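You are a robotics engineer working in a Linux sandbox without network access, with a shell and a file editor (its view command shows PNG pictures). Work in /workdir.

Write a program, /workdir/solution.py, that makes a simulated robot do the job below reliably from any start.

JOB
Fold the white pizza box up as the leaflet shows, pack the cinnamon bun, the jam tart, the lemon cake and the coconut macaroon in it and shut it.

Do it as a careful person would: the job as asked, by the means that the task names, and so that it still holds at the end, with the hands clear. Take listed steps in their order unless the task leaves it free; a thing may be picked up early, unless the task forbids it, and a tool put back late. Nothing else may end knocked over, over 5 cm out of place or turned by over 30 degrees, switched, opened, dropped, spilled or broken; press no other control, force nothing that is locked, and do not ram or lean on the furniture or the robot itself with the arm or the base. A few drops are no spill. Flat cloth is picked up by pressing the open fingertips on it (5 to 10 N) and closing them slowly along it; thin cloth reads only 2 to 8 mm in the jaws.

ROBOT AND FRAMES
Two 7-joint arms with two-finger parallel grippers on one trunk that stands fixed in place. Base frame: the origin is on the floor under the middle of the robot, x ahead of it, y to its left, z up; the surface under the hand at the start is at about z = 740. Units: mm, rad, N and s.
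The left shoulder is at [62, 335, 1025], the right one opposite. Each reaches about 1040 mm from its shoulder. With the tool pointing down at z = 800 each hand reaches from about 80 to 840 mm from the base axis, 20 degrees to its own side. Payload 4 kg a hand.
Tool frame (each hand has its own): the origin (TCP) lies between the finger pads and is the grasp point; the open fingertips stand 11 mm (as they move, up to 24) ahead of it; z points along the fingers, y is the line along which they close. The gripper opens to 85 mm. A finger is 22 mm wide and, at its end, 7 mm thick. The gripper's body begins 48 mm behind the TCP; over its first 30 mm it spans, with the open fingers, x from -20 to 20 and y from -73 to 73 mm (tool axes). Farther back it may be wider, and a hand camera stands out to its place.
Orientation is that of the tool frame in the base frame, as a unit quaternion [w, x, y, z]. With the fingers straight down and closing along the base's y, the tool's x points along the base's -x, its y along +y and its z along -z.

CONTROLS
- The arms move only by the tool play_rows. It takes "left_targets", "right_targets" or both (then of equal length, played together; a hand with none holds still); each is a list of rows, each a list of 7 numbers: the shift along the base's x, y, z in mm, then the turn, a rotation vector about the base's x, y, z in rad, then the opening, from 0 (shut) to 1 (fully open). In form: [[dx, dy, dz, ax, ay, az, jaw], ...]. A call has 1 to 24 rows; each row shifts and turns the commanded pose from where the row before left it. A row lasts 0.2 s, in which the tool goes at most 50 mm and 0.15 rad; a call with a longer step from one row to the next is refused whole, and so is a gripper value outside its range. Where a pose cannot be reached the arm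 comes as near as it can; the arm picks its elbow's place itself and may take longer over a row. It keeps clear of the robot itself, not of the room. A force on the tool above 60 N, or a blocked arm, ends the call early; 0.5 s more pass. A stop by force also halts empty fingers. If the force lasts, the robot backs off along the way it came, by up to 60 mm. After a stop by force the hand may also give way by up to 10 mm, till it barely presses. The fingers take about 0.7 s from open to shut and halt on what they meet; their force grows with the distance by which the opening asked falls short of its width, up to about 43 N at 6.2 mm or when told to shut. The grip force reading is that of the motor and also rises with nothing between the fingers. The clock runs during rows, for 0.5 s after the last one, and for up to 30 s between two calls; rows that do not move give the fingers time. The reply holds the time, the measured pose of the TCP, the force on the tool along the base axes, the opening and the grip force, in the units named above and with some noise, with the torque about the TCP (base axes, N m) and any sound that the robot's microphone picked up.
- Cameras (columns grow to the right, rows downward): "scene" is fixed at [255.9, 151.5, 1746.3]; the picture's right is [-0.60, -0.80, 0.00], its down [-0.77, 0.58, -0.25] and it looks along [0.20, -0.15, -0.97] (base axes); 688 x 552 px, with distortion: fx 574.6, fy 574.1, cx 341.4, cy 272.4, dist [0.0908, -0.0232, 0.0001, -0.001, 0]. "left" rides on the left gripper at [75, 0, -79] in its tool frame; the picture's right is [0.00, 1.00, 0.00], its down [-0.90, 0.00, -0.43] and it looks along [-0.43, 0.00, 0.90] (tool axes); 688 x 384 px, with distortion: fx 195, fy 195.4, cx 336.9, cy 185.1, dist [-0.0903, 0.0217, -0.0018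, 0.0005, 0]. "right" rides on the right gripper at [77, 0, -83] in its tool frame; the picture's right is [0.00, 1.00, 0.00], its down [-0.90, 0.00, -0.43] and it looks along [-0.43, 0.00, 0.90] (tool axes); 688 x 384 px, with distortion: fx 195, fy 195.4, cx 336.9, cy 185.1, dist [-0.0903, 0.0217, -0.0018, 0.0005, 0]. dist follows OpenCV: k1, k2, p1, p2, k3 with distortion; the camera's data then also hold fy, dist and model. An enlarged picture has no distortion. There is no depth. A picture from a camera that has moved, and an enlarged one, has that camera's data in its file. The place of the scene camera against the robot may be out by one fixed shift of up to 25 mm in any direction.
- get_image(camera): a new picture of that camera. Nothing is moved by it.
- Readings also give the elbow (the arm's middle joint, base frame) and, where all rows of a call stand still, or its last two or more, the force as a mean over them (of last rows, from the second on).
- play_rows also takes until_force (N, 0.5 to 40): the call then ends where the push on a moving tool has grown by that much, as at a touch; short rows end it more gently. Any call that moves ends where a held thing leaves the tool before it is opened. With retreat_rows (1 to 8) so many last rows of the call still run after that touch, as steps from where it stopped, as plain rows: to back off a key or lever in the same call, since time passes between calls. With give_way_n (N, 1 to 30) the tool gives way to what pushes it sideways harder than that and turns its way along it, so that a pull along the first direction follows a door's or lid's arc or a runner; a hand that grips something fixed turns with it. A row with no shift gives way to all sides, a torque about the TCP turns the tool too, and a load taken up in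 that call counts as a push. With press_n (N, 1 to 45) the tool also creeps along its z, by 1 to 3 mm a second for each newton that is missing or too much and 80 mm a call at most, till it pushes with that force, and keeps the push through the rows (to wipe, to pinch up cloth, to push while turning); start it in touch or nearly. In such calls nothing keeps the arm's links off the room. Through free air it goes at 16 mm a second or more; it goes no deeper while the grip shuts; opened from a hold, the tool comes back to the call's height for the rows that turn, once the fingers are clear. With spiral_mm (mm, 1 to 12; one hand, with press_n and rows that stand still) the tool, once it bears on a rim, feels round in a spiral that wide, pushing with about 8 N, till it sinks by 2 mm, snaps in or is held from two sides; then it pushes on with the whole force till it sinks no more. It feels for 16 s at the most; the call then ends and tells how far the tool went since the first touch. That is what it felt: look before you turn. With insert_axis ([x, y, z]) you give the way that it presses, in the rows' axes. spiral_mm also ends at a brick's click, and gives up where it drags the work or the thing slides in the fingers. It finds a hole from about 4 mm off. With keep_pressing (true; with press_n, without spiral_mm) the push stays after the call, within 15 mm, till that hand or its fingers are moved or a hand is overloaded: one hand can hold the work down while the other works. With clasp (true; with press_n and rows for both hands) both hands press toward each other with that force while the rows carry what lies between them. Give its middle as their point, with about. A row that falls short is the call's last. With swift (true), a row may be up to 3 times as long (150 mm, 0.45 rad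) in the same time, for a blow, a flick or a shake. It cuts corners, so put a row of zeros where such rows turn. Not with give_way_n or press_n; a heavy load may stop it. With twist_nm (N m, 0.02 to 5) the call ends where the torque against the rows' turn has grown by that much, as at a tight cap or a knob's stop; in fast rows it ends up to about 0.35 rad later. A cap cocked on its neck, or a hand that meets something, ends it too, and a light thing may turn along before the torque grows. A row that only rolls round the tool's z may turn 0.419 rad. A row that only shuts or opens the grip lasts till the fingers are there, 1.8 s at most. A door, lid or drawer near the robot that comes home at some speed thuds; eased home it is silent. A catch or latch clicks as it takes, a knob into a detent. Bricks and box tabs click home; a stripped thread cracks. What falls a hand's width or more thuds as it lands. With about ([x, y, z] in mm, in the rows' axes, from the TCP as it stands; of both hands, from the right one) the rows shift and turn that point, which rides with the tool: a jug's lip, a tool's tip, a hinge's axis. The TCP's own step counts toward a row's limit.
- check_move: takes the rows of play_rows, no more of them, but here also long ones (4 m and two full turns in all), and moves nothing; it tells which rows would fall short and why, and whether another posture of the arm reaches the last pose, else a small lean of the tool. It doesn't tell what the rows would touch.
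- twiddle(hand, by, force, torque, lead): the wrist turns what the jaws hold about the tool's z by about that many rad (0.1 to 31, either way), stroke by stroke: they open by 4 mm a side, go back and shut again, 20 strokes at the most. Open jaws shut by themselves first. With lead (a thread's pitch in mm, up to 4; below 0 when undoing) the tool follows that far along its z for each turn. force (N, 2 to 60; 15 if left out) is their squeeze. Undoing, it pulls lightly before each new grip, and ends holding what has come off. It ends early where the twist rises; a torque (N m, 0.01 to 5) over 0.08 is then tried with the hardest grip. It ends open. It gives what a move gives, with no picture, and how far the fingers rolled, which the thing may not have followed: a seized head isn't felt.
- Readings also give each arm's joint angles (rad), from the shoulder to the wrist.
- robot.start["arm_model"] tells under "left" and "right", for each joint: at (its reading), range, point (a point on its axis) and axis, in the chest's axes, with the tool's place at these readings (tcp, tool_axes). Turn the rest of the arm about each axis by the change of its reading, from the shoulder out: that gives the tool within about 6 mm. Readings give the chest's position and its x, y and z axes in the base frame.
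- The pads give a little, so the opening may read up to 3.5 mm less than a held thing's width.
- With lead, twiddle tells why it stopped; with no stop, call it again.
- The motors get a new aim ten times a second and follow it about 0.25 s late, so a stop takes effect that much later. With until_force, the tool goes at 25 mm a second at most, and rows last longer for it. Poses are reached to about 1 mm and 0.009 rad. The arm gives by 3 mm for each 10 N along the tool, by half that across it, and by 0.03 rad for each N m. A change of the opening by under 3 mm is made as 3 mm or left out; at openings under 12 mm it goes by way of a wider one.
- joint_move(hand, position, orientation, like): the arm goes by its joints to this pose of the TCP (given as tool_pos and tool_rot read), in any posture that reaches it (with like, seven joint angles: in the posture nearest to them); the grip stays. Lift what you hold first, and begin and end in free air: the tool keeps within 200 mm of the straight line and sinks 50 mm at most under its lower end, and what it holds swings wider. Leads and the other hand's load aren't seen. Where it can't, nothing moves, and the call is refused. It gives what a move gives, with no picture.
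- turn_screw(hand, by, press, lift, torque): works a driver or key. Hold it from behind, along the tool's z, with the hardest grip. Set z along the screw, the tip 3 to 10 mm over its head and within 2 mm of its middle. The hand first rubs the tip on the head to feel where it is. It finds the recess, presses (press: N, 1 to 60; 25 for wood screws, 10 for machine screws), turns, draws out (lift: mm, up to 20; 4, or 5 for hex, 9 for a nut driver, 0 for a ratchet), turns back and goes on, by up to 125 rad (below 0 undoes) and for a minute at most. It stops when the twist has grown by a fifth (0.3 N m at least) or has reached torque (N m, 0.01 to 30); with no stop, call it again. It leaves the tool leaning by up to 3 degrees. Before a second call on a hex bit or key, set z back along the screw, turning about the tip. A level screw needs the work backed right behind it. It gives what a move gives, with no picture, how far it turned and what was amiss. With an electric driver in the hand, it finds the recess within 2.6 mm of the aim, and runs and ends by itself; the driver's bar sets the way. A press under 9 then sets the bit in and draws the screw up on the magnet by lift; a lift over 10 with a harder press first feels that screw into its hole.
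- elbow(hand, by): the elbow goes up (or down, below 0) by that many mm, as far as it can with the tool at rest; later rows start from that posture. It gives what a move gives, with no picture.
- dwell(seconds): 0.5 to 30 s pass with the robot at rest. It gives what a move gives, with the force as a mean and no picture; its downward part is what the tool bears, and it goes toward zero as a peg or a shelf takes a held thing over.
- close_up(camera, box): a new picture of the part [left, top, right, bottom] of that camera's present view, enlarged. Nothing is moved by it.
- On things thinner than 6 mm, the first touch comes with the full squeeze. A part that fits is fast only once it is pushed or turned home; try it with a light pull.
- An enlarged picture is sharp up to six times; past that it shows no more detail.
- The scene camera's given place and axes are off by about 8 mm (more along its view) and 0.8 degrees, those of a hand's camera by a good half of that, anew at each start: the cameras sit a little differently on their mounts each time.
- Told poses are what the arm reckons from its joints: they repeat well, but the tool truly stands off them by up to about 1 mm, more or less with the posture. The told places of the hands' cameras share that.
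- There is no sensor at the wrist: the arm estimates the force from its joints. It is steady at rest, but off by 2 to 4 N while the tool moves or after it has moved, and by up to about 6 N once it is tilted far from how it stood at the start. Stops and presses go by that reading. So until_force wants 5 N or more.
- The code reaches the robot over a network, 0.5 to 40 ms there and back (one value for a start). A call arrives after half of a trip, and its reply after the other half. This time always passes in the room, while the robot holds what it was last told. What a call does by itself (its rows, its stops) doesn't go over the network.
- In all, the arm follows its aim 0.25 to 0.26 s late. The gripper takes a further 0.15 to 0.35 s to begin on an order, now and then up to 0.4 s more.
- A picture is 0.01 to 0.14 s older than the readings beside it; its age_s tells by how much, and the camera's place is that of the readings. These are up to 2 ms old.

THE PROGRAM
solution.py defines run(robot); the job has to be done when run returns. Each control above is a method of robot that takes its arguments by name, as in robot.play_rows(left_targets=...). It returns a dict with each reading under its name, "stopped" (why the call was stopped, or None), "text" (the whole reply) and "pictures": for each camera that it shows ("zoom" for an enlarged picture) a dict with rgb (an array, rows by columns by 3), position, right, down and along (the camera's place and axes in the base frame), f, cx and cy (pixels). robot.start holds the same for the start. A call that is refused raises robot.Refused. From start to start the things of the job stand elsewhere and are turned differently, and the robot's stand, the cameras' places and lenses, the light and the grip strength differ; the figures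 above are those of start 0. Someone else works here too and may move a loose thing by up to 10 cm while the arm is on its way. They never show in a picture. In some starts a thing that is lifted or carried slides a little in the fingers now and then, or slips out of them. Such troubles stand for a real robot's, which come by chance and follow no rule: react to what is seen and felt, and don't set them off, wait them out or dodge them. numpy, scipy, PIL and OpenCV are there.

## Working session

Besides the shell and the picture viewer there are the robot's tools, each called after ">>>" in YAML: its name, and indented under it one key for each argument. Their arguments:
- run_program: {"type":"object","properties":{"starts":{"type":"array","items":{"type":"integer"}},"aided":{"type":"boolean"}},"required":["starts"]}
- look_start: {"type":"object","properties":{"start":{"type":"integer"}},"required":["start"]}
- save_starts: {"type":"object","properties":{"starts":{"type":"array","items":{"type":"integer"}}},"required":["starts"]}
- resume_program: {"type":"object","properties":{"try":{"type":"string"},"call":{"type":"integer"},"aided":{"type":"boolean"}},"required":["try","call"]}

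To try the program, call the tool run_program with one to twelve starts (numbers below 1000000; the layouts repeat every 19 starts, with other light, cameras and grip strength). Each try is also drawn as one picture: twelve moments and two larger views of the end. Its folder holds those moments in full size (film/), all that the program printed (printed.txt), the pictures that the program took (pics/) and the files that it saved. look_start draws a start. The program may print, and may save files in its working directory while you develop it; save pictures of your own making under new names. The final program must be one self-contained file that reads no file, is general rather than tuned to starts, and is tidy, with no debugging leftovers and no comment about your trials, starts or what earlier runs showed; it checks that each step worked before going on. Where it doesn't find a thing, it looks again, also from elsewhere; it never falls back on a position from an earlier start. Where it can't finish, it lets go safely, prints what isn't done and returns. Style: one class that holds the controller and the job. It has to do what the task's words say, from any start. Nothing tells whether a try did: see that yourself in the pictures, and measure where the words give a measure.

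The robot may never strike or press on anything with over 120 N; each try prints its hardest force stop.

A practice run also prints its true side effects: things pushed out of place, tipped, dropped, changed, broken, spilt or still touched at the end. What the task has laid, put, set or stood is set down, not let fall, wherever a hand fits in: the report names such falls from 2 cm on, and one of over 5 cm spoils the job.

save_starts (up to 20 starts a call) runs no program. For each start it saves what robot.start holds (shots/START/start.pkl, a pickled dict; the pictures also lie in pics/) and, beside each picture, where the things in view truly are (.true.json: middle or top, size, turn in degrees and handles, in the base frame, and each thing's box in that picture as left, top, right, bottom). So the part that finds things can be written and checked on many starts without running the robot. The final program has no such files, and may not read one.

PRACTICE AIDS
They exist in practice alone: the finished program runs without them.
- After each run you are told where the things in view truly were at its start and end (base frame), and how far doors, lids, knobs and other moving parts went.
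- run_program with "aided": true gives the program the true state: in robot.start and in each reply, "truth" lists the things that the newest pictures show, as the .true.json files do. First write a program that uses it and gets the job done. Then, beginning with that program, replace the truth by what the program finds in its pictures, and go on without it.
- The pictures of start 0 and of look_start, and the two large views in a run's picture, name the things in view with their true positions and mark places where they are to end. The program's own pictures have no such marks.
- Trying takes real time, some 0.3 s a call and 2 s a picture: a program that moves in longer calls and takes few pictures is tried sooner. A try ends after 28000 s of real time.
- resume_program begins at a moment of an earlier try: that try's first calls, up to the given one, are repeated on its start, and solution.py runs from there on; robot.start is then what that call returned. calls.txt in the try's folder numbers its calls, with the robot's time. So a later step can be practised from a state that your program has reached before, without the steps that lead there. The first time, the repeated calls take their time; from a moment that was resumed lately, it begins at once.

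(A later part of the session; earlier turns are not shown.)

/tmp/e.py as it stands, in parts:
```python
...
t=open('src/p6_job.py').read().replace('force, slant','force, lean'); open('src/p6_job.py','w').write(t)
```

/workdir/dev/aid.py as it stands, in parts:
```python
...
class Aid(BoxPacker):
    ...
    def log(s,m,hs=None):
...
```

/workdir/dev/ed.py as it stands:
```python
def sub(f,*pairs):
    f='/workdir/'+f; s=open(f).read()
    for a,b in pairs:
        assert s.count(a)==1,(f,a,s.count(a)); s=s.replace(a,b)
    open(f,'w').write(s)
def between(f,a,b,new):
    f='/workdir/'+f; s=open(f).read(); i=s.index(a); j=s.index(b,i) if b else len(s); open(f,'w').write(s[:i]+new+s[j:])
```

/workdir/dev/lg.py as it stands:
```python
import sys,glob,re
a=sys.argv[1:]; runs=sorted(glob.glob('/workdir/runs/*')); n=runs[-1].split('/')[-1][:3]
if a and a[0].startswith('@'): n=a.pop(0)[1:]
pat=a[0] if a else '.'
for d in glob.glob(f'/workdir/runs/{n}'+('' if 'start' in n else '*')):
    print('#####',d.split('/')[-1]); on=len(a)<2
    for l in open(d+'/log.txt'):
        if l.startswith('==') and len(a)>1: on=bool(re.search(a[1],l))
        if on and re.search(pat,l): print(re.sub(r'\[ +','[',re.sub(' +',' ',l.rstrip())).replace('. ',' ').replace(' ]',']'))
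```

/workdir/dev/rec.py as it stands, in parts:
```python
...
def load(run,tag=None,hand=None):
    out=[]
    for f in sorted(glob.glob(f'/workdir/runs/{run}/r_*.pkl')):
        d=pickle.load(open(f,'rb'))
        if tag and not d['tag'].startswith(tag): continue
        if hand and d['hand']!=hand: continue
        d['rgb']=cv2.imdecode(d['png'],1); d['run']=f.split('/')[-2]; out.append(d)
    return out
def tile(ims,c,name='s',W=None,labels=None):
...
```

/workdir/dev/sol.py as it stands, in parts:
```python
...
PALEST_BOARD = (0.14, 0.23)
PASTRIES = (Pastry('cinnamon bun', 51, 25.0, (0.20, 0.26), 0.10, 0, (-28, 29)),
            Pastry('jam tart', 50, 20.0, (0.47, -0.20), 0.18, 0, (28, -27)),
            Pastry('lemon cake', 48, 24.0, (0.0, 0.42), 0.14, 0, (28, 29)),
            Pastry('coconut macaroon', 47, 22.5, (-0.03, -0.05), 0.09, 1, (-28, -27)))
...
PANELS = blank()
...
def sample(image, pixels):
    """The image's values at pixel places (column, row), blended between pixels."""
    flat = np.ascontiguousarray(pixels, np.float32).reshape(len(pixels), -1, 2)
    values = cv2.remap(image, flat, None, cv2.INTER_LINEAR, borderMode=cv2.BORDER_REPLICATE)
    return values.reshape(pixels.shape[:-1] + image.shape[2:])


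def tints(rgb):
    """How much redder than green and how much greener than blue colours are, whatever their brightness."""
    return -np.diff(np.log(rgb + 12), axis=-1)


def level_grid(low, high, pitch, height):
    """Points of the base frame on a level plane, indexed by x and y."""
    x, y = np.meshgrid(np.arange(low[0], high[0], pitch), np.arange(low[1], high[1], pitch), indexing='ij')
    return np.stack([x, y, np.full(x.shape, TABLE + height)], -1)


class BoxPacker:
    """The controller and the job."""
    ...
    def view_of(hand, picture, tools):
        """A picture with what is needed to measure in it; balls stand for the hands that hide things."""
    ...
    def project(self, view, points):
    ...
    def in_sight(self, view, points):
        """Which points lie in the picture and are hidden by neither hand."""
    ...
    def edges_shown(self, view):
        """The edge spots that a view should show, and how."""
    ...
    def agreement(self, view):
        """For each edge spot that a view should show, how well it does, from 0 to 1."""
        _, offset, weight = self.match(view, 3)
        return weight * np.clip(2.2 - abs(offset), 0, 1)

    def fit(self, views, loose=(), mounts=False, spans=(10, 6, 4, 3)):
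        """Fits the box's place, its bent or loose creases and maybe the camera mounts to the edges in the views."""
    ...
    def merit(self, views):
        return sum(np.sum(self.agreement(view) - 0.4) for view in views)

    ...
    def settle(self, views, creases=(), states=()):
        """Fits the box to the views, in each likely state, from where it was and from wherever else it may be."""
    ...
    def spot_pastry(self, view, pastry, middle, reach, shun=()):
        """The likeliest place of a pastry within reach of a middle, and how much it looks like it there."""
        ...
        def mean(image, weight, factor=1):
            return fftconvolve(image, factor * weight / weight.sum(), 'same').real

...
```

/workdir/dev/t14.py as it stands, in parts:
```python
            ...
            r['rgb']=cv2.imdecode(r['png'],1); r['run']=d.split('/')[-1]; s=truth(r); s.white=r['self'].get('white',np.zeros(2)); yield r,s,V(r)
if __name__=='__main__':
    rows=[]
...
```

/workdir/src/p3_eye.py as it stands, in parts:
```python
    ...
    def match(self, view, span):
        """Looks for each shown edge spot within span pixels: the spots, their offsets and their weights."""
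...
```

```bash
cd /workdir && sed -n 90,125p src/p4_look.py; cat dev/rec.py; grep -n "def view_of" -B3 -A42 src/p3_eye.py; python3 - <<'E'
import glob,re,collections,numpy as np
S=collections.defaultdict(list)
for f in glob.glob('/workdir/runs/0[4-7]*/log.txt'):
    if f.split('/')[3][:3] not in('045','048','059','072'): continue
    for l in open(f):
        m=re.match(r'\d+ (wide|close|hover) (\w+ \w+) (\S+) \[ *(\S+) +(\S+?) *\]( err\[ *(\S+) +(\S+?) *\])?',l)
        if m:
            inbox=abs(float(m[4]))<80 and abs(float(m[5]))<80
            bad=m[6] is None or np.hypot(float(m[7]),float(m[8]))>12
            S[m[2],m[1]+'B'*inbox+'X'*bad].append(float(m[3]))
for k in sorted(S): print(k,len(S[k]),sorted(S[k])[:5] if 'X' not in k[1] else sorted(S[k])[-4:],np.median(S[k]))
E
```

```text
    def spot_pastry(self, view, pastry, middle, reach, shun=()):
        """The likeliest place of a pastry within reach of a middle, and how much it looks like it there."""
        grid = level_grid(middle[:2] - reach - 36, middle[:2] + reach + 36, 1.0, 22)
        rgb = sample(view['rgb'], self.project(view, grid))
        tint = cv2.GaussianBlur(tints(rgb), (0, 0), 1.5)
        rise = np.gradient(tint, axis=0) + 1j * np.gradient(tint, axis=1)
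        rise *= self.in_sight(view, grid)[..., None] / np.sqrt(np.sum(abs(rise) ** 2, -1, keepdims=True) + 0.008 ** 2)
        around = np.add.outer(np.arange(-36, 37), 1j * np.arange(-36, 37))[..., None]
        radius = abs(around)

        def mean(image, weight, factor=1):
            return fftconvolve(image, factor * weight / weight.sum(), 'same').real

        rim = mean(rise, np.exp(-((radius - pastry.radius) / 1.5) ** 2), np.exp(-1j * np.angle(around)))
        own = mean(np.minimum(tint, 0.75), (radius > 8) & (radius < 18))
        beside = np.maximum(mean(np.minimum(tint, 0.45), (radius > 28) & (radius < 36)), PALEST_BOARD)
        off_tint = np.linalg.norm(own - beside - pastry.tint, axis=-1)
        score = np.linalg.norm(rim, axis=-1) - 3 * np.maximum(off_tint - pastry.leeway, 0)
        if pastry.specks and view['f'] > 2 * (view['position'][2] - TABLE):
            xx, xy, yy = (ndimage.gaussian_filter(np.log(rgb[..., 2] + 12), 1.1, order)
                          for order in ((2, 0), (1, 1), (0, 2)))
            specks = ndimage.maximum_filter((xx + yy) / 2 - np.hypot((xx - yy) / 2, xy), 7)
            specks = np.clip(specks / 0.008 - 0.7, 0, 1)[..., None]
            score += (mean(specks, radius < 23) - mean(specks, (radius > 25) & (radius < 33)))[..., 0]
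        for place in shun:
            score[np.linalg.norm(grid - place, axis=-1) < 25] = 0
        score, grid = score[36:-36, 36:-36], grid[36:-36, 36:-36]
        return grid[np.unravel_index(score.argmax(), score.shape)], score.max()

import glob,pickle,cv2,numpy as np,sys,time
np.set_printoptions(precision=2,suppress=True,linewidth=200)
def load(run,tag=None,hand=None):
    out=[]
    for f in sorted(glob.glob(f'/workdir/runs/{run}/r_*.pkl')):
        d=pickle.load(open(f,'rb'))
        if tag and not d['tag'].startswith(tag): continue
        if hand and d['hand']!=hand: continue
        d['rgb']=cv2.imdecode(d['png'],1); d['run']=f.split('/')[-2]; out.append(d)
    return out
def tile(ims,c,name='s',W=None,labels=None):
    W=W or min(ims[0].shape[1],1900//c); H=int(W*max(i.shape[0]/i.shape[1] for i in ims)); o=[]
    for j,im in enumerate(ims):
        if im.ndim==2: im=np.dstack([im]*3)
        k=min(W/im.shape[1],H/im.shape[0]); im=cv2.resize(np.ascontiguousarray(im[:,:,::-1]).astype(np.uint8),None,fx=k,fy=k,interpolation=cv2.INTER_AREA)[:H,:W]
        z=np.zeros((H,W,3),np.uint8); z[:im.shape[0],:im.shape[1]]=im
        if labels: cv2.putText(z,str(labels[j]),(4,H-6),0,.5,(0,255,255),1)
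        o.append(z)
    while len(o)%c: o.append(o[0]*0)
    cv2.imwrite(f'/workdir/pics/{name}.png',np.vstack([np.hstack(o[i:i+c]) for i in range(0,len(o),c)]))
15-        return self.picture(view['hand'], [int(edge) for edge in (*middle - (110, 80), *middle + (110, 80))])
16-
17-    @staticmethod
18:    def view_of(hand, picture, tools):
19-        """A picture with what is needed to measure in it; balls stand for the hands that hide things."""
20-        balls = []
21-        for each, (place, axes, opening) in tools.items():
22-            half, tip = opening / 2, tip_length(opening)
23-            finger = ((half + 4, 6, 14), (half + 8, 26, 16), (half + 17, 49, 20), (half / 2 + 12, 70, 24),
24-                      (half / 2 + 38, 70, 22), (52, 89, 20))
25-            own = [(0, side * y, tip - back, radius) for y, back, radius in finger for side in (1, -1)]
26-            if each != hand:
27-                own += [(0, 0, z, 54) for z in range(-90, -340, -40)] + [(80, 0, -100, 32)]
28-            balls += [(place + axes @ ball[:3], ball[3]) for ball in own]
29-        rgb = cv2.GaussianBlur(picture['rgb'].astype(np.float32), (0, 0), 0.7)
30-        frame = np.column_stack([picture[axis] for axis in ('right', 'down', 'along')])
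31-        return {'dist': np.zeros(5), 'fy': picture['f'], **picture,
32-                'hand': hand, 'tool': tools[hand][1], 'balls': balls, 'rgb': rgb, 'frame': frame}
33-
34-    def camera(self, view):
35-        """Place and axes of a view's camera, corrected for how it sits on its mount."""
36-        shift, spin = self.mount[view['hand']].reshape(2, 3) @ view['tool'].T
37-        return view['position'] + shift, turn(spin) @ view['frame']
38-
39-    def project(self, view, points):
40-        place, frame = self.camera(view)
41-        seen = (points - place) @ frame
42-        depth = np.maximum(seen[..., 2], 0.3 * np.linalg.norm(seen, axis=-1))
43-        x, y = seen[..., 0] / depth, seen[..., 1] / depth
44-        k1, k2, p1, p2, k3 = view['dist']
45-        r2 = x * x + y * y
46-        scale = 1 + r2 * (k1 + r2 * (k2 + r2 * k3))
47-        return np.stack([view['cx'] + view['f'] * (x * scale + 2 * p1 * x * y + p2 * (r2 + 2 * x * x)),
48-                         view['cy'] + view['fy'] * (y * scale + 2 * p2 * x * y + p1 * (r2 + 2 * y * y))], -1)
49-
50-    def in_sight(self, view, points):
51-        """Which points lie in the picture and are hidden by neither hand."""
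52-        place, frame = self.camera(view)
53-        pixels = self.project(view, points)
54-        distance = np.linalg.norm(points - place, axis=-1)
55-        ray = (points - place) / distance[..., None]
56-        shown = (ray @ frame[:, 2] > 0.35) & (pixels > 4).all(-1)
57-        shown &= (pixels < np.array(view['rgb'].shape[1::-1]) - 5).all(-1)
58-        for middle, radius in view['balls']:
59-            along = ray @ (middle - place)
60-            shown &= (along < 0) | (along > distance) | (np.sum((middle - place) ** 2) - along ** 2 > radius ** 2)Traceback (most recent call last):
  File "<stdin>", line 10, in <module>
TypeError: can't multiply sequence by non-int of type 'numpy.bool'
```

```bash
cd /workdir && python3 - <<'E'
import pickle,cv2,numpy as np,glob
ims=[]
for n in (480,483):
    d=pickle.load(open(glob.glob(f'runs/072_start18/r_{n}_*.pkl')[0],'rb')); im=cv2.imdecode(d['png'],1)[...,::-1]; ims.append(cv2.resize(im,(int(im.shape[1]*384/im.shape[0]),384)))
cv2.imwrite('/tmp/a.png',np.hstack(ims))
E
```

```text
(no output)
```

View /tmp/a.png

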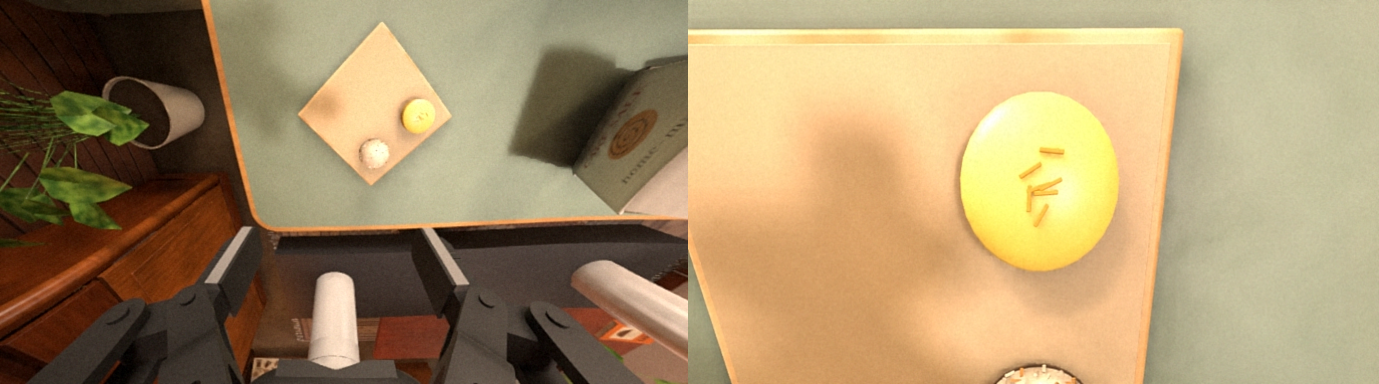

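```bash
cd /workdir && cat > dev/t16.py <<'E'
import sys; sys.path.insert(0,'/workdir/dev')
from rec import *
import os
out=[]
for d in sorted(glob.glob('/workdir/runs/*')):
    try: t=open(d+'/log.txt').read()
    except: continue
    import re
    for m in re.finditer(r'^(\d+) (wide|close|hover) (\w+ \w+) (\S+)',t,re.M):
        f=glob.glob(f'{d}/r_{int(m[1]):03d}_l.pkl')
        if not f: continue
        r=pickle.load(open(f[0],'rb'))
        if 'T' not in r or 'self' not in r: continue
        fresh=r['self']['fresh']
        r={k:v for k,v in r.items() if k not in('self',)}; r.update(run=d.split('/')[-1],kind=m[2],name=m[3],fresh=fresh); out.append(r)
pickle.dump(out,open('/tmp/past.pkl','wb')); print(len(out),len({r['run'].split('_')[1] for r in out}))
E
python3 dev/t16.py; cat > dev/t17.py <<'E'
import sys; sys.path.insert(0,'/workdir/dev')
from rec import *
from sol import *
import collections
R=pickle.load(open('/tmp/past.pkl','rb')); b=BoxPacker.__new__(BoxPacker); S=collections.defaultdict(list)
for r in R:
    r['rgb']=cv2.imdecode(r['png'],1); b.mount=r['mount']; v=b.view_of('left',r,r['tools']); del r['rgb']
    p=[p for p in PASTRIES if p.name==r['name']][0]
    if p.name not in r['fresh']: continue
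    c=np.array(r['T'][p.name]['centre'],float); inbox=np.linalg.norm(c[:2]-r['box'][:2])<90
    if inbox: continue
    g=level_grid(c[:2]-36,c[:2]+36.5,1.,22); rad=np.linalg.norm(g[...,:2]-c[:2],axis=-1)
    if b.in_sight(v,g)[rad<25].mean()<.9 : continue
    rgb=sample(v['rgb'],b.project(v,g)); t=tints(rgb); m=(rad>8)&(rad<18); o=(rad>28)&(rad<36)
    c[2]=762; pl,sc=b.spot_pastry(v,p,c,8)
    S[p.name].append((round(sc,2),r['run'],r['kind'],np.minimum(t,.75)[m].mean(0),np.minimum(t,.45)[o].mean(0),rgb[m].mean(0).round(),rgb[o].mean(0).round()))
pickle.dump(dict(S),open('/tmp/S.pkl','wb'))
for k,L in S.items():
    L.sort(key=lambda x:x[0]); print(k,len(L),np.percentile([x[0] for x in L],[0,5,25,50]))
    seen=set()
    for x in L:
        if x[1][4:] not in seen and len(seen)<4: seen.add(x[1][4:]); print('  ',*x)
    D=np.array([x[3]-np.maximum(x[4],PALEST_BOARD) for x in L]); print('  rel',D.min(0),np.median(D,0),D.max(0))
E
python3 dev/t17.py
```

```text
748 30
cinnamon bun 140 [0.77 0.86 0.91 0.95]
   0.77 045_start18 wide [0.42 0.6 ] [0.27 0.39] [209. 134.  69.] [210. 156. 101.]
   0.81 045_start49 wide [0.33 0.49] [0.15 0.26] [198. 140.  82.] [199. 170. 129.]
   0.83 048_start61 wide [0.32 0.5 ] [0.17 0.31] [187. 133.  78.] [184. 153. 110.]
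   0.85 059_start78 hover [0.34 0.55] [0.16 0.32] [112.  78.  42.] [127. 108.  76.]
  rel [0.1  0.17] [0.18 0.23] [0.23 0.29]
jam tart 122 [0.45 0.64 0.87 0.98]
   0.45 048_start60 wide [0.29 0.06] [0.15 0.24] [243. 182. 172.] [227. 195. 151.]
   0.46 072_start88 wide [0.31 0.06] [0.13 0.24] [213. 160. 150.] [192. 166. 128.]
   0.55 042_start3 wide [0.31 0.06] [0.13 0.22] [201. 148. 139.] [171. 149. 118.]
   0.62 048_start72 wide [0.41 0.07] [0.17 0.24] [228. 155. 145.] [218. 183. 140.]
  rel [ 0.15 -0.35] [ 0.53 -0.22] [ 0.6  -0.08]
lemon cake 124 [-0.9   0.62  0.93  0.96]
   -0.9 072_start18 wide [0.14 0.18] [0.15 0.17] [215. 185. 153.] [211. 180. 150.]
   0.75 059_start77 wide [0.02 0.56] [0.18 0.28] [254. 249. 138.] [222. 184. 137.]
   0.76 045_start8 wide [0.02 0.55] [0.15 0.27] [254. 250. 141.] [226. 193. 144.]
   0.9 059_start90 hover [0.2  0.74] [0.17 0.29] [147. 119.  48.] [157. 132.  97.]
  rel [-0.2  -0.05] [-0.02  0.41] [0.05 0.48]
coconut macaroon 181 [0.27 0.38 0.65 0.76]
   0.27 042_start15 hover [0.18 0.28] [0.17 0.3 ] [125. 103.  75.] [153. 128.  93.]
   0.3 045_start44 hover [0.15 0.2 ] [0.17 0.24] [120. 102.  82.] [135. 113.  87.]
   0.33 059_start90 wide [0.17 0.25] [0.17 0.28] [177. 148. 113.] [177. 148. 109.]
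   0.33 072_start94 wide [0.16 0.25] [0.16 0.28] [160. 135. 104.] [161. 135. 100.]
  rel [-0.13 -0.18] [-0.04 -0.07] [0.04 0.01]
```

```bash
cd /workdir && python3 - <<'E'
import sys; sys.path.insert(0,'dev')
from ed import *
sub('src/p0_head.py',("(0.20, 0.26), 0.10","(0.18, 0.23), 0.10"),("(0.47, -0.20), 0.18","(0.40, -0.21), 0.23"),("(0.0, 0.42), 0.14","(-0.10, 0.36), 0.19"))
E
cat src/p[0-6]*.py > dev/sol.py; cat > dev/t18.py <<'E'
import sys; sys.path.insert(0,'/workdir/dev')
from rec import *
from sol import *
import collections
R=pickle.load(open('/tmp/past.pkl','rb')); b=BoxPacker.__new__(BoxPacker); S=collections.defaultdict(list)
for r in R:
    if r['kind']!='wide' and r['f']<300: continue
    r['rgb']=cv2.imdecode(r['png'],1); b.mount=r['mount']; v=b.view_of('left',r,r['tools']); del r['rgb']
    p=[p for p in PASTRIES if p.name==r['name']][0]
    if p.name not in r['fresh']: continue
    c=np.array(r['T'][p.name]['centre'],float); inbox=np.linalg.norm(c[:2]-r['box'][:2])<90; c[2]=762
    if not b.in_sight(v,c[None])[0]: continue
    pl,sc=b.spot_pastry(v,p,c,8)
    packed=[np.array([*r['T'][o.name]['centre'][:2],762.]) for o in PASTRIES[:PASTRIES.index(p)]]
    if r['kind']=='wide': pf,sf=b.spot_pastry(v,p,np.array(v['position']),260,packed+[c])
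    else: pf,sf=b.spot_pastry(v,p,c,80,[c])
    what=[k for k,t in r['T'].items() if np.linalg.norm(np.array(t['centre'][:2])-pf[:2])<12]
    S[p.name,r['kind']+'B'*int(inbox)].append((round(sc,2),round(sf,2),r['run'].replace('_start',':'),r['n'],what))
for k,L in sorted(S.items()):
    L.sort(key=lambda x:x[0]); print(k,len(L),'true',np.percentile([x[0] for x in L],[0,3,10,25,50]),'false',np.percentile([x[1] for x in L],[50,90,100]),max(L,key=lambda x:x[1])[4],'beaten',[(*map(float,x[:2]),*x[2:4]) for x in L if x[1]>x[0]][:9])
E
python3 dev/t18.py
```

```text
('cinnamon bun', 'close') 47 true [0.89 0.9  0.92 0.95 0.96] false [0.3  0.48 0.61] ['lemon cake'] beaten []
('cinnamon bun', 'closeB') 40 true [0.59 0.59 0.62 0.68 0.79] false [0.06 0.16 0.28] [] beaten []
('cinnamon bun', 'hover') 27 true [0.7  0.72 0.85 0.87 0.9 ] false [0.29 0.45 0.53] ['lemon cake'] beaten []
('cinnamon bun', 'wide') 51 true [0.66 0.79 0.86 0.91 0.95] false [0.5  0.58 0.64] [] beaten []
('cinnamon bun', 'wideB') 1 true [0.97 0.97 0.97 0.97 0.97] false [0.33 0.33 0.33] ['lemon cake'] beaten []
('coconut macaroon', 'close') 58 true [0.99 1.   1.05 1.07 1.14] false [0.46 0.55 0.66] [] beaten []
('coconut macaroon', 'closeB') 37 true [0.84 0.87 0.91 1.02 1.06] false [0.49 0.55 0.64] [] beaten []
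('coconut macaroon', 'hover') 37 true [0.67 0.69 0.71 0.73 0.93] false [0.5  0.55 0.6 ] [] beaten []
('coconut macaroon', 'wide') 70 true [0.33 0.38 0.51 0.61 0.67] false [0.47 0.56 0.6 ] [] beaten [(0.33, 0.52, '059:90', 570), (0.33, 0.47, '072:94', 479), (0.38, 0.48, '048:70', 478), (0.38, 0.44, '048:70', 491), (0.4, 0.45, '048:70', 501), (0.41, 0.56, '042:14', 433), (0.52, 0.55, '042:15', 447), (0.58, 0.6, '042:14', 445)]
('jam tart', 'close') 41 true [0.81 0.83 0.83 0.86 0.87] false [0.19 0.24 0.32] [] beaten []
('jam tart', 'closeB') 40 true [0.79 0.8  0.83 0.88 0.93] false [0.08 0.16 0.22] [] beaten []
('jam tart', 'hover') 27 true [0.72 0.84 0.89 0.97 0.98] false [0.08 0.15 0.2 ] [] beaten []
('jam tart', 'hoverB') 1 true [0.84 0.84 0.84 0.84 0.84] false [0.13 0.13 0.13] [] beaten []
('jam tart', 'wide') 41 true [0.69 0.69 0.8  0.9  0.99] false [0.17 0.27 0.52] [] beaten []
('jam tart', 'wideB') 1 true [0.83 0.83 0.83 0.83 0.83] false [0.19 0.19 0.19] [] beaten []
('lemon cake', 'close') 41 true [0.81 0.86 0.95 0.96 0.98] false [0.18 0.27 0.33] [] beaten []
('lemon cake', 'closeB') 38 true [0.89 0.89 0.9  0.91 0.93] false [0.18 0.25 0.3 ] [] beaten []
('lemon cake', 'hover') 24 true [0.83 0.88 0.91 0.91 0.93] false [0.19 0.29 0.36] [] beaten []
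('lemon cake', 'wide') 48 true [-0.63 -0.09  0.77  0.92  0.96] false [0.41 0.63 0.68] [] beaten [(-0.63, 0.14, '072:18', 497), (-0.6, 0.02, '072:18', 489)]
```

```bash
cd /workdir && sed -n 1,16p src/p3_eye.py; python3 dev/lg.py @072_start45 'press|cage|see|click|squee' fold_front | cut -c1-170;  python3 dev/lg.py @072_start84 '.' fold_sides | cut -c1-200
```

```text
    # ---------------------------------------------------------------- cameras

    def picture(self, hand, part=None):
        """A view from the hand's camera once the arm has come to rest, or a close-up of a part of it."""
        time.sleep(0.3)
        if part:
            picture = self.call('close_up', camera=hand, box=part)['pictures']['zoom']
        else:
            picture = self.call('get_image', camera=hand)['pictures'][hand]
        return self.view_of(hand, picture, {each: self.measured(each) for each in SHOULDER})

    def zoomed(self, view, point):
        """A close-up of the surroundings of a point in a view just taken."""
        middle = self.project(view, point).clip((110, 80), np.array(view['rgb'].shape[1::-1]) - (110, 80))
        return self.picture(view['hand'], [int(edge) for edge in (*middle - (110, 80), *middle + (110, 80))])

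##### 072_start45
178 see take_end 0.77 mv0 err(-0.1,-0.0,0.0)
194 see lift_edge 0.78 mv1 err(0.1,-0.5,-0.1)
204 see raise_front 0.76 mv2 FW=49 IW=12 err(-0.1,-0.7,-0.1)
213 see crease_inner 0.78 mv1 FW=52 WT=57 err(0.1,-0.3,-0.1) WT-2
226 squeezed l[-2.2 -73.6 17.9] P[-1 -3 -7] w20.4/24.1 box(-0.2,0.1,-0.0) FW89 WT92 IW68
228 cage l[-43.8 -75.6 14.4] P[-2 -2 -4] w16.3/22.7 box(-0.2,-0.0,-0.1) WT77 IW92
230 cage l[-44.5 -76.9 24.2] P[-2 -1 -1] w13.9/19.5 box(-0.2,-0.1,-0.1) WT75 IW95
233 press l[-45.5 -78.9 24.3] P[0 1 -4] w13.2/17.6 r[45.3 -81.1 54.9] P[4 -2 -17] box(-1.4,-1.7,0.1) WT73 IW99 nS88
234 press l[-45.5 -78.9 24.3] P[1 1 -4] w13.2/17.5 r[45.3 -79.5 54] P[4 -3 -27] box(-1.4,-1.7,0.1)
235 press l[-45.5 -79 24.3] P[1 1 -4] w13.2/17.9 r[45.3 -79.5 53.8] P[4 -5 -35] box(-1.4,-1.7,0.1)
236 press l[-45.5 -79 24.3] P[-1 4 -15] w13.2/17.2 r[45.3 -79.7 53.7] P[4 -8 -45] box(-1.2,-1.8,-0.0)
237 press l[-45.5 -79 24] P[-1 4 -24] w13.2/17.4 r[45.3 -79.9 53.6] P[4 -10 -50] box(-1.1,-2.1,-0.1)
238 press l[-46 -78.8 20.4] P[-1 4 -28] w13.7/19.8 r[45.6 -80.7 53.5] P[4 -12 -52] box(-1.0,-2.2,-0.2)
239 press l[-45.9 -79 17.8] P[0 2 -29] w13.9/19.8 r[45.5 -81.3 53.4] P[4 -12 -54] box(-0.7,-2.7,-0.5 tilt1)
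244 see hold 0.75 mv2 err(0.4,-0.7,0.0)
251 see fold_front 0.70 mv0 FW=47 err(-0.1,-0.2,-0.1) FW-43 IW-74 BAD
 ! 256 play_rows ['stages', 'fold_front', 'roll_inner'] ['heard: click, click']
261 squeezed l[-0.4 -78.8 11.6] P[-2 -1 0] w9.6/5.0 box(-0.4,0.0,0.3) WT80
263 cage l[-46.1 -79.3 12.8] P[1 -3 0] w9.6/17.7 box(-0.4,-0.1,0.3)
266 press l[-46.4 -79.6 12.9] P[1 0 -2] w9.2/17.5 r[44.8 -79.6 54.8] P[4 -1 -15] box(-0.8,-0.9,0.2)
272 see fold_front 0.79 mv2 err(0.3,-0.6,0.0)
279 see slide_box 0.80 mv1 err(0.2,-0.5,0.1)
##### 072_start84
== fold_sides call 30 t 58.2
32 see hold 0.98 mv1 err(0.7,1.3,0.0)
35 hold l[1.6 -30.3 7.6] P[4 -2 -24] box(-1.2,-1.4,0.1)
38 see stand_up 0.98 mv1 err(0.5,1.1,-0.0)
42 push l[2.1 -30.1 7.5] P[2 0 -24] r[90.2 3.6 2.5] P[-11 0 -5] w68.5/7.1 box(-0.5,-1.1,0.0)
 |-1 r47 N11 T-5 |-1 r45 N8 T0 |5 r44 N10 T2 |10 r43 N9 T3 |15 r43 N10 T4 |30 r35 N-1 T1
50 see lift_edge 0.93 mv6 err(0.2,-0.3,0.0)
53 see stand_up 0.98 mv1 err(0.2,0.8,-0.0)
57 push l[3.4 -30.4 7.8] P[2 1 -24] r[90.5 4.2 2.2] P[-11 0 -7] w68.5/6.3 box(-0.4,-0.9,-0.1)
 |-1 r47 N11 T-7 |-0 r46 N9 T-1 |4 r46 N7 T2 |9 r45 N7 T4 |14 r44 N7 T4 |20 r43 N8 T5 |26 r43 N9 T6 |38 r43 N8 T5 |48 r44 N10 T7 |59 r45 N11 T7
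69 see lift_edge 0.87 mv4 err(0.6,0.1,0.0)
72 bent r[50.4 3.7 24.6] P[-9 1 -12] box(-6.5,-2.9,3.3) nS141 nFE-10 nBE-10
78 see stand_up 0.81 mv6 nS=104 nBE=-8 nS=104 err(0.7,0.8,0.1) nS-33 nFE-12 BAD
83 slid [634.6 -274 164.3] [534.6 -234 189] r[169 38.4 20.4] P[0 1 0] w2.9/22.9 box(108.5,-12.6,24.6) nS90 nFE-8 nBE-8
86 see slide_box 0.73 mv1 err(0.5,0.8,0.1) nS+20
89 see hold 0.70 mv1 err(1.0,-0.1,-0.2) nS+20
92 hold l[-0.5 -29.5 6.6] P[0 -1 -27] box(-1.3,0.3,0.2) nS83
95 see stand_up 0.84 mv1 err(0.2,0.6,0.0) nS+20
99 push l[0.5 -30.3 6.5] P[-3 1 -30] r[-90.6 4.3 2.2] P[11 0 -5] w68.8/6.6 box(-0.1,-0.6,-0.2)
 |-1 r47 N11 T-6 |-0 r47 N16 T1 |4 r47 N12 T2 |8 r47 N12 T3 |12 r47 N11 T4 |17 r47 N11 T6 |23 r47 N10 T5 |33 r47 N11 T6 |42 r47 N10 T6 |52 r47 N9 T6 |62 r47 N10 T6
112 see lift_edge 0.68 mv1 err(0.3,-0.4,0.1) nS+20
115 bent r[-51.8 5.2 27.2] P[14 1 -10] box(0.2,0.9,-0.3) fS142 fFE-14 fBE-14
121 see stand_up 0.70 mv2 fS=85 fBE=-13 fS=85 err(0.4,0.5,0.1) nS+21 fFE-8
124 bent r[-48 3.7 25.9] P[9 4 -19] box(-0.3,-0.1,-0.2) fS148 fFE-29 fBE-29
130 see stand_up 0.70 mv1 fS=93 fBE=-39 fS=93 err(0.2,0.7,0.1) nS+21 fFE+19
```

```bash
cd /workdir && sed -n 61,150p src/p3_eye.py; sed -n 40,53p src/p4_look.py; cat dev/show.py
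```

```text
        return shown

    def panel_places(self):
        """Rotations and shifts that take the panels from the flat blank to the base frame."""
        rotations, shifts = map(np.array, zip(*folded(self.angles).values()))
        return self.axes @ rotations, self.origin + shifts @ self.axes.T

    def outline(self, *names):
        """The corners of panels, in the box frame."""
        places = folded(self.angles)
        return np.array([places[name][0] @ (x, y, CARD / 2) + places[name][1]
                         for name in names for x, y in PANELS[name].outline])

    def edges(self, view):
        """The edge spots on the faces turned to the camera, their outward directions and normals, and which show."""
        rotations, shifts = self.panel_places()
        own = rotations[EDGE_PANEL]
        points = np.einsum('nij,nj->ni', own, EDGE_PLACE) + shifts[EDGE_PANEL]
        outs, normals = np.einsum('nij,nj->ni', own, EDGE_OUT), own[:, :, 2]
        sight = (view['position'] - points) / np.linalg.norm(view['position'] - points, axis=1, keepdims=True)
        facing = np.sum(normals * sight, 1)
        bent = np.sum(normals * rotations[EDGE_MATE, :, 2], 1) < 0.8
        plain = (EDGE_MATE == EDGE_PANEL) | bent & ~(EDGE_CREASE & (facing > 0))
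        plain &= abs(np.sum(np.cross(normals, outs) * sight, 1)) < 0.95
        return points + CARD / 2 * np.sign(facing)[:, None] * normals, outs, normals, plain

    def edges_shown(self, view):
        """The edge spots that a view should show, and how."""
        points, outs, normals, plain = self.edges(view)
        eye = self.camera(view)[0]
        numbers = np.flatnonzero(self.in_sight(view, points) & plain)
        for number, (panel, rotation, shift) in enumerate(zip(PANELS.values(), *self.panel_places())):
            start = (points[numbers] - shift) @ rotation - UP * CARD / 2
            end = (eye - shift) @ rotation - UP * CARD / 2
            part = start[:, 2] / (start[:, 2] - end[2] + 1e-9)
            crossing = inside(panel.outline, start + (end - start) * part[:, None])
            numbers = numbers[~(crossing & (part > 0) & (part < 1) & (EDGE_PANEL[numbers] != number))]
        points, outs, normals = points[numbers], outs[numbers], normals[numbers]
        pixels = self.project(view, points)
        along = self.project(view, points + np.cross(normals, outs)) - pixels
        across = along[:, ::-1] * [1, -1] / (np.linalg.norm(along, axis=1, keepdims=True) + 1e-9)
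        across *= np.sign(np.sum((self.project(view, points + outs) - pixels) * across, 1, keepdims=True))
        sight = eye - points
        cut = ~EDGE_CREASE[numbers]
        fluted = cut & (view['f'] * CARD * np.sum(outs * sight, 1) > 1.2 * np.sum(sight ** 2, 1))
        return Edges(numbers, pixels, along, across, fluted, fluted | cut & (normals[:, 2] > 0.95))

    @staticmethod
    def steps(view, edges, span):
        """Offsets across each edge, and by what share of its brightness the picture changes at each."""
        offsets = np.arange(-span - 1, span + 1.1, 0.5)
        line = edges.pixels[:, None] + offsets[:, None] * edges.across[:, None]
        along = edges.along * np.where(edges.fluted, 2, 0.7)[:, None]
        beside = np.array([sample(view['rgb'], line + aside * along[:, None]) for aside in range(-3, 4)])
        profile = np.where(edges.fluted[:, None], np.sort(beside[..., 2], 0)[:2].mean(0), beside[..., 0].mean(0))
        light = ndimage.maximum_filter1d(profile, 9, axis=1)[:, 2:-2]
        fall = (profile[:, :-4] - profile[:, 4:]) / (light + 20)
        return offsets[2:-2], np.where(edges.darkens[:, None], fall, abs(fall))

    def match(self, view, span):
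        """Looks for each shown edge spot within span pixels: the spots, their offsets and their weights."""
        edges = self.edges_shown(view)
        if not len(edges.numbers):
            return edges, np.zeros(0), np.zeros(0)
        offsets, fall = self.steps(view, edges, span)
        best = np.argmax(fall * (1 - 0.5 * (offsets / span) ** 2), 1).clip(1, len(offsets) - 2)
        around = (best[:, None] + np.arange(-3, 4)).clip(0, len(offsets) - 1)
        peak = np.take_along_axis(fall, around, 1)
        share = np.maximum(peak - 0.6 * peak.max(1, keepdims=True), 1e-9)
        offset = np.sum(share * offsets[around], 1) / share.sum(1)
        return edges, offset, np.clip(peak[:, 3] / 0.05 - 0.8, 0, 1) * (abs(offset) < span - 0.6)

    def agreement(self, view):
        """For each edge spot that a view should show, how well it does, from 0 to 1."""
        _, offset, weight = self.match(view, 3)
        return weight * np.clip(2.2 - abs(offset), 0, 1)

    def fit(self, views, loose=(), mounts=False, spans=(10, 6, 4, 3)):
        """Fits the box's place, its bent or loose creases and maybe the camera mounts to the edges in the views."""
        hands = list(SHOULDER) if mounts else []
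        creases = [name for name, angle in self.angles.items() if abs(angle) > 3 or name in loose]
        first = np.concatenate([self.box, [self.angles[name] for name in creases], *[self.mount[h] for h in hands]])
        leeway = np.array([3, 3, 1] + [3 if name in loose else 0.4 for name in creases]
                          + ([4] * 3 + [0.6] * 3) * len(hands))

        def take(values):
            self.box = values[:3].copy()
            self.angles.update(zip(creases, values[3:]))
            self.mount.update(zip(hands, values[3 + len(creases):].reshape(-1, 6).copy()))

        return found.sum() / max(len(found), 40)

    def merit(self, views):
        return sum(np.sum(self.agreement(view) - 0.4) for view in views)

    def scan(self, views, name, expected):
        """Sets a crease to the angle that fits the views best."""
        merits = {}
        pitch = 1.0 if name in ('back', 'lid') else 2.0
        for angle in np.arange(-50 if 'ear' in name[0] else 0, max(expected, 55) + 14, pitch):
            self.angles[name] = angle
            merits[angle] = self.merit(views) - np.sqrt(2 * abs(angle - expected) + 8)
        self.angles[name] = max(merits, key=merits.get)

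import sys,glob,cv2,numpy as np,os
d=sorted(glob.glob('/workdir/runs/*'))[-1]
a=sys.argv[1:]
if a and a[0].startswith('@'): d=glob.glob('/workdir/runs/'+a[0][1:]+'*')[0]; a=a[1:]
print(d)
if os.path.exists(d+'/log.txt') and 'q' not in a:
    import re; print(re.sub(r'\[ +','[',re.sub(' +',' ',open(d+'/log.txt').read())))
if os.path.exists('/workdir/pics/s.png'): os.remove('/workdir/pics/s.png')
fs=sorted(glob.glob(d+'/v_*.png'))
if fs:
    n=len(fs); c=1 if n==1 else 2 if n in(2,4) else 3 if n<=9 else 4; W=min(688,1500//c); H=int(W*max(cv2.imread(f).shape[0]/cv2.imread(f).shape[1] for f in fs)); ims=[]
    for f in fs:
        im=cv2.imread(f); k=min(W/im.shape[1],H/im.shape[0]); im=cv2.resize(im,None,fx=k,fy=k,interpolation=cv2.INTER_AREA)[:H,:W]
        o=np.zeros((H,W,3),np.uint8); o[:im.shape[0],:im.shape[1]]=im; cv2.putText(o,os.path.basename(f)[2:-4],(5,18),0,.6,(0,0,255),2); ims.append(o)
    while len(ims)%c: ims.append(ims[0]*0)
    cv2.imwrite('/workdir/pics/s.png',np.vstack([np.hstack(ims[i:i+c]) for i in range(0,len(ims),c)]))
```

```bash
cd /workdir && cat > dev/t19.py <<'E'
import sys; sys.path.insert(0,'/workdir/dev')
from rec import *
from sol import *
def case(run,n):
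    ns,cr,st=pickle.load(open(f'/workdir/runs/{run}/q_{n:03d}.pkl','rb')); b=BoxPacker.__new__(BoxPacker); V=[]
    for k in ns:
        r=pickle.load(open(glob.glob(f'/workdir/runs/{run}/r_{k:03d}_*.pkl')[0],'rb')); r['rgb']=cv2.imdecode(r['png'],1); V.append(b.view_of(r['hand'],r,r['tools']))
    b.mount=r['mount']; b.fore=r['fore']; b.box=r['box']; b.angles=dict(r['angles']); return b,V,r,cr,st
def draw(b,v):
    im=cv2.resize(v['rgb'].astype(np.uint8),None,fx=2,fy=2); e=b.edges_shown(v); a=b.agreement(v)
    for p,w in zip(e.pixels,a): cv2.circle(im,tuple(int(x) for x in 2*p+.5),2,(0,255,0) if w>.4 else (255,0,0),-1)
    return im[:,250:1150]
if __name__=='__main__':
    ims=[]
    for run,n in (('072_start84',78),('072_start45',251)):
        b,V,r,cr,st=case(run,n); b.settle(V,cr,st); print([b.merit([v]) for v in V],b.box); k=int(n==78); ims+=[draw(b,V[k])]
        b.box=r['tbox']; b.angles.update(r['tang']); print([b.merit([v]) for v in V],b.box); b.fit(V,cr,spans=(4,3)); print([b.merit([v]) for v in V],b.box); ims+=[draw(b,V[k])]
    tile(ims,2,W=700)
E
python3 dev/t19.py
```

```text
[np.float64(32.42424780138357), np.float64(92.15433415911025)] [ 634.65 -273.96  164.3 ]
[np.float64(35.584221461237256), np.float64(116.66035348463123)] [ 635.56 -273.44  164.2 ]
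[np.float64(54.63439357214717), np.float64(117.4544459897023)] [ 634.77 -274.03  164.3 ]
[np.float64(58.328100118464235), np.float64(48.91505045406733)] [ 474.94 -179.09  179.13]
[np.float64(66.00278283488305), np.float64(51.25614308035686)] [ 474.83 -179.25  179.22]
[np.float64(62.64061104119915), np.float64(48.839269712414186)] [ 474.78 -179.08  179.19]
```

View /workdir/pics/s.png

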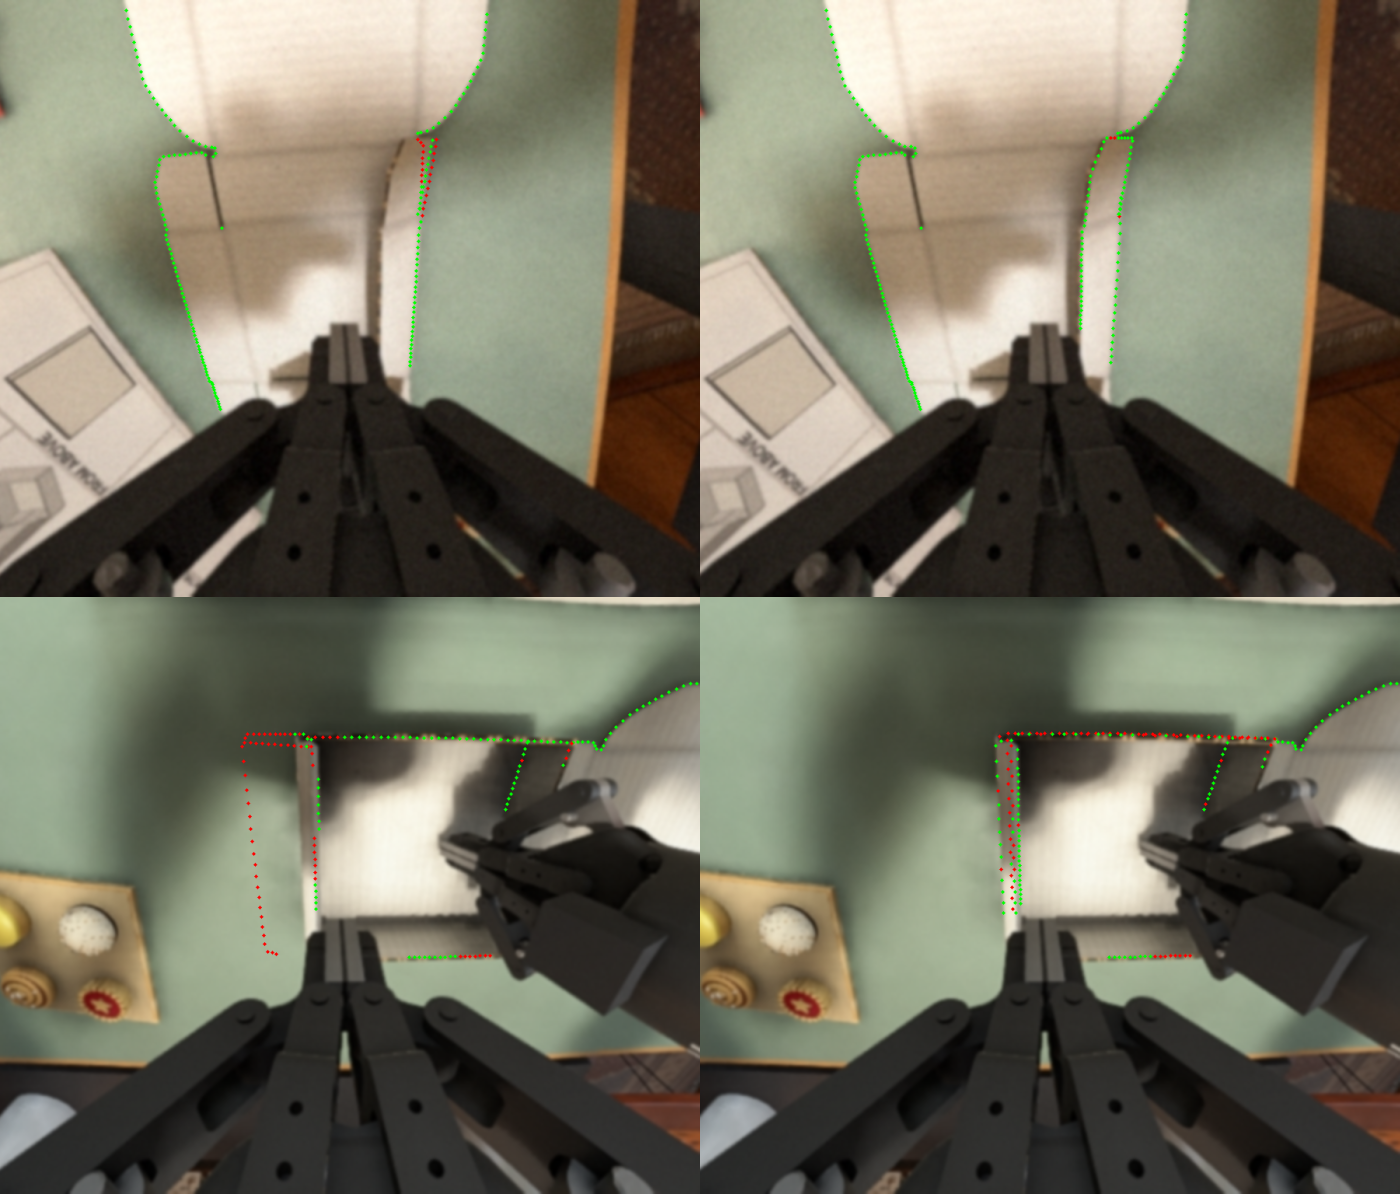

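```bash
cd /workdir && cat > /tmp/d.py <<'E'
import sys; sys.path.insert(0,'/workdir/dev')
from t19 import *
old=BoxPacker.scan
def scan(s,V,name,e):
    a=s.angles[name]; old(s,V,name,e); print(' scan',name,s.box,round(a),'->',s.angles[name],round(s.merit(V)))
BoxPacker.scan=scan
for run,n in (('072_start84',78),('072_start45',251)):
    b,V,r,cr,st=case(run,n); print(b.box,r['tbox']); b.settle(V,cr,st)
E
python3 /tmp/d.py; sed -n 150,175p src/p3_eye.py; ls dev/t1[0-5].py | xargs grep -l q_
```

```text
[ 628.33 -273.89  160.81] [ 635.56 -273.44  164.2 ]
 scan ('side', 1) [ 634.63 -274.15  164.3 ] 88 -> 104.0 113
 scan ('back ear', 1) [ 634.63 -274.15  164.3 ] -19 -> -6.0 130
 scan ('side', 1) [ 634.63 -274.15  164.3 ] 104 -> 104.0 130
 scan ('side', 1) [ 634.69 -274.03  164.31] 91 -> 104.0 124
 scan ('back ear', 1) [ 634.69 -274.03  164.31] -9 -> -6.0 130
 scan ('side', 1) [ 634.69 -274.03  164.31] 104 -> 104.0 130
[ 474.86 -178.91  179.09] [ 474.83 -179.25  179.22]
 scan front [ 474.67 -178.74  179.22] 89 -> 90.0 105
 scan front [ 474.96 -179.23  179.13] 47 -> 46.0 111

        def misses(values):
            take(values)
            return np.concatenate([
                np.sum((self.project(view, self.edges(view)[0][edges.numbers]) - edges.pixels) * edges.across, 1)
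                - offset for view, (edges, offset, _) in zip(views, matches)])

        values = first.copy()
        for span in spans:
            matches = [self.match(view, span) for view in views]
            weight = np.concatenate([match[2] for match in matches])
            miss = misses(values)
            slopes = np.column_stack([(misses(values + nudge) - miss) / 1e-4 for nudge in 1e-4 * np.eye(len(values))])
            weight *= abs(slopes).max(1, initial=0) < 100
            change = np.zeros(len(values))
            for width in np.geomspace(span, 1.0, 8):
                trust = weight / (1 + ((miss + slopes @ change) / width) ** 2) ** 2
                change = np.linalg.solve((slopes.T * trust) @ slopes + np.diag(leeway ** -2.0),
                                         (first - values) / leeway ** 2 - (slopes.T * trust) @ miss)
            values = values + change
            take(values)

    def search(self, views, low, high, yaws):
        """Sets the box where, between two corners of the table, the views show the most of its level edges."""
        self.box = np.zeros(3)
        points, outs, normals, plain = self.edges({'position': 1e4 * UP})
dev/t12.py
```

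```bash
cd /workdir && cat > /tmp/d.py <<'E'
import sys,re; sys.path.insert(0,'/workdir/dev')
from t19 import *
from multiprocessing import Pool
def one(a):
    run,n,kind,old=a
    b,V,r,cr,st=case(run,n)
    if kind=='F':
        up=dict(st[0],top=78.,inner=100.); st=[up,dict(up,front=54.,top=55.,inner=48.)]
    else:
        name=cr[0]; ears=[e for e,p in PANELS.items() if p.parent==name]
        st=[dict(b.angles),{**b.angles,name:70.,**{e:-8. for e in ears}}]
    b.settle(V,cr,st); t=r['tang'].get(cr[0]); return run,n,kind,old,round(b.angles[cr[0]]),round(t)
A=[]
for d in sorted(glob.glob('/workdir/runs/048*')+glob.glob('/workdir/runs/059*')+glob.glob('/workdir/runs/072*')):
    t=open(d+'/log.txt').read()
    A+=[(d.split('/')[-1],int(m[1]),'F',int(m[2])) for m in re.finditer(r'^(\d+) see fold_front 0.*FW=(\d+)',t,re.M)]
    if '048' not in d: A+=[(d.split('/')[-1],int(m[1]),'S',int(m[2])) for m in re.finditer(r'^(\d+) see stand_up 0.*[SW]=(\d+)',t,re.M)]
with Pool(2) as p: O=p.map(one,A)
print(len(O))
for o in O:
    if o[2]=='F' or abs(o[3]-o[5])>2 or abs(o[4]-o[5])>2: print(*o)
E
time OMP_NUM_THREADS=1 python3 /tmp/d.py
```

```text
104
048_start18 318 F 89 89 90
048_start49 246 F 81 89 90
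048_start70 236 F 52 52 52
048_start72 241 F 54 54 52
072_start45 251 F 47 89 90
072_start72 240 F 54 54 52
072_start84 254 F 53 53 52
072_start84 78 S 104 104 136
real	2m31.602s
user	4m48.358s
sys	0m6.557s
```

```bash
cd /workdir && python3 dev/lg.py @072_start72 '.' fold_front | head -9 | cut -c1-200; sed -n 200,210p runs/072_start72/calls.txt | cut -c1-200; grep -h "passed its limit" runs/0[4-7]*/log.txt | sed 's/.*play_rows//; s/: the force.*//' | sort | uniq -c | sort -rn | head
```

```text
##### 072_start72
== fold_front call 180 t 330.6
183 see take_end 0.82 mv0 err(0.2,-0.3,-0.2)
187 push l[0.2 -149.2 2.5] P[0 11 -9] w68.8/7.1 r[4.2 29.5 6.1] P[0 -3 -32] box(-0.2,0.3,0.2) fS85 fFE84
 |-1 r45 N11 T-9 |-1 r45 N11 T-4 |3 r45 N11 T-0 |7 r44 N12 T1 |13 r44 N11 T2 |18 r45 N11 T2 |25 r45 N12 T3 |35 r45 N11 T5 |46 r45 N11 T5 |58 r46 N11 T6
199 see lift_edge 0.83 mv1 err(0.2,-0.7,-0.1)
201 scoop l[1.3 -139.7 15.5] P[0 -6 0] w3.2/23.0 box(0.1,0.6,-0.1) FW6 WT17 IW36
202 hoist l[3 -81 68.8] P[-1 5 8] w2.9/23.1 box(1.5,-0.4,0.4 tilt1) FW90 WT1 IW-1 nFE90 fFE90
 ! 205 play_rows ['fold_front', 'raise_front', 'grip'] ['stopped in row 1 (right hand): the force on the tool passed its limit at 60 N (the readings are from after the stop); the commanded pose is now
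200 355.5 s play_rows
201 359.4 s play_rows
202 363.2 s play_rows
203 367.7 s dwell
204 369.4 s play_rows
205 371.3 s play_rows
206 372.4 s play_rows
207 373.8 s play_rows
208 375.4 s play_rows
209 375.7 s get_image
210 376.0 s get_image
      6  ['fold_front', 'raise_front', 'grip'] ['stopped in row 1 (right hand)
      2  ['run', 'grid', 'trial'] ['stopped in row 8 (right hand)
      2  ['run', 'grid', 'trial'] ['stopped in row 15 (left hand)
      2  ['fold_lid', 'stand_up', 'bend'] ['stopped in row 7 (right hand)
      1  ['stages', 'fold_front', 'raise_front'] ['stopped in row 3 (left hand)
      1  ['stages', 'fold_ears', 'turn_ear'] ['stopped in row 12 (left hand)
      1  ['run', 'grid', 'trial'] ['stopped in row 9 (right hand)
      1  ['run', 'grid', 'trial'] ['stopped in row 7 (right hand)
      1  ['run', 'grid', 'trial'] ['stopped in row 24 (left hand)
      1  ['run', 'grid', 'trial'] ['stopped in row 20 (left hand)
```

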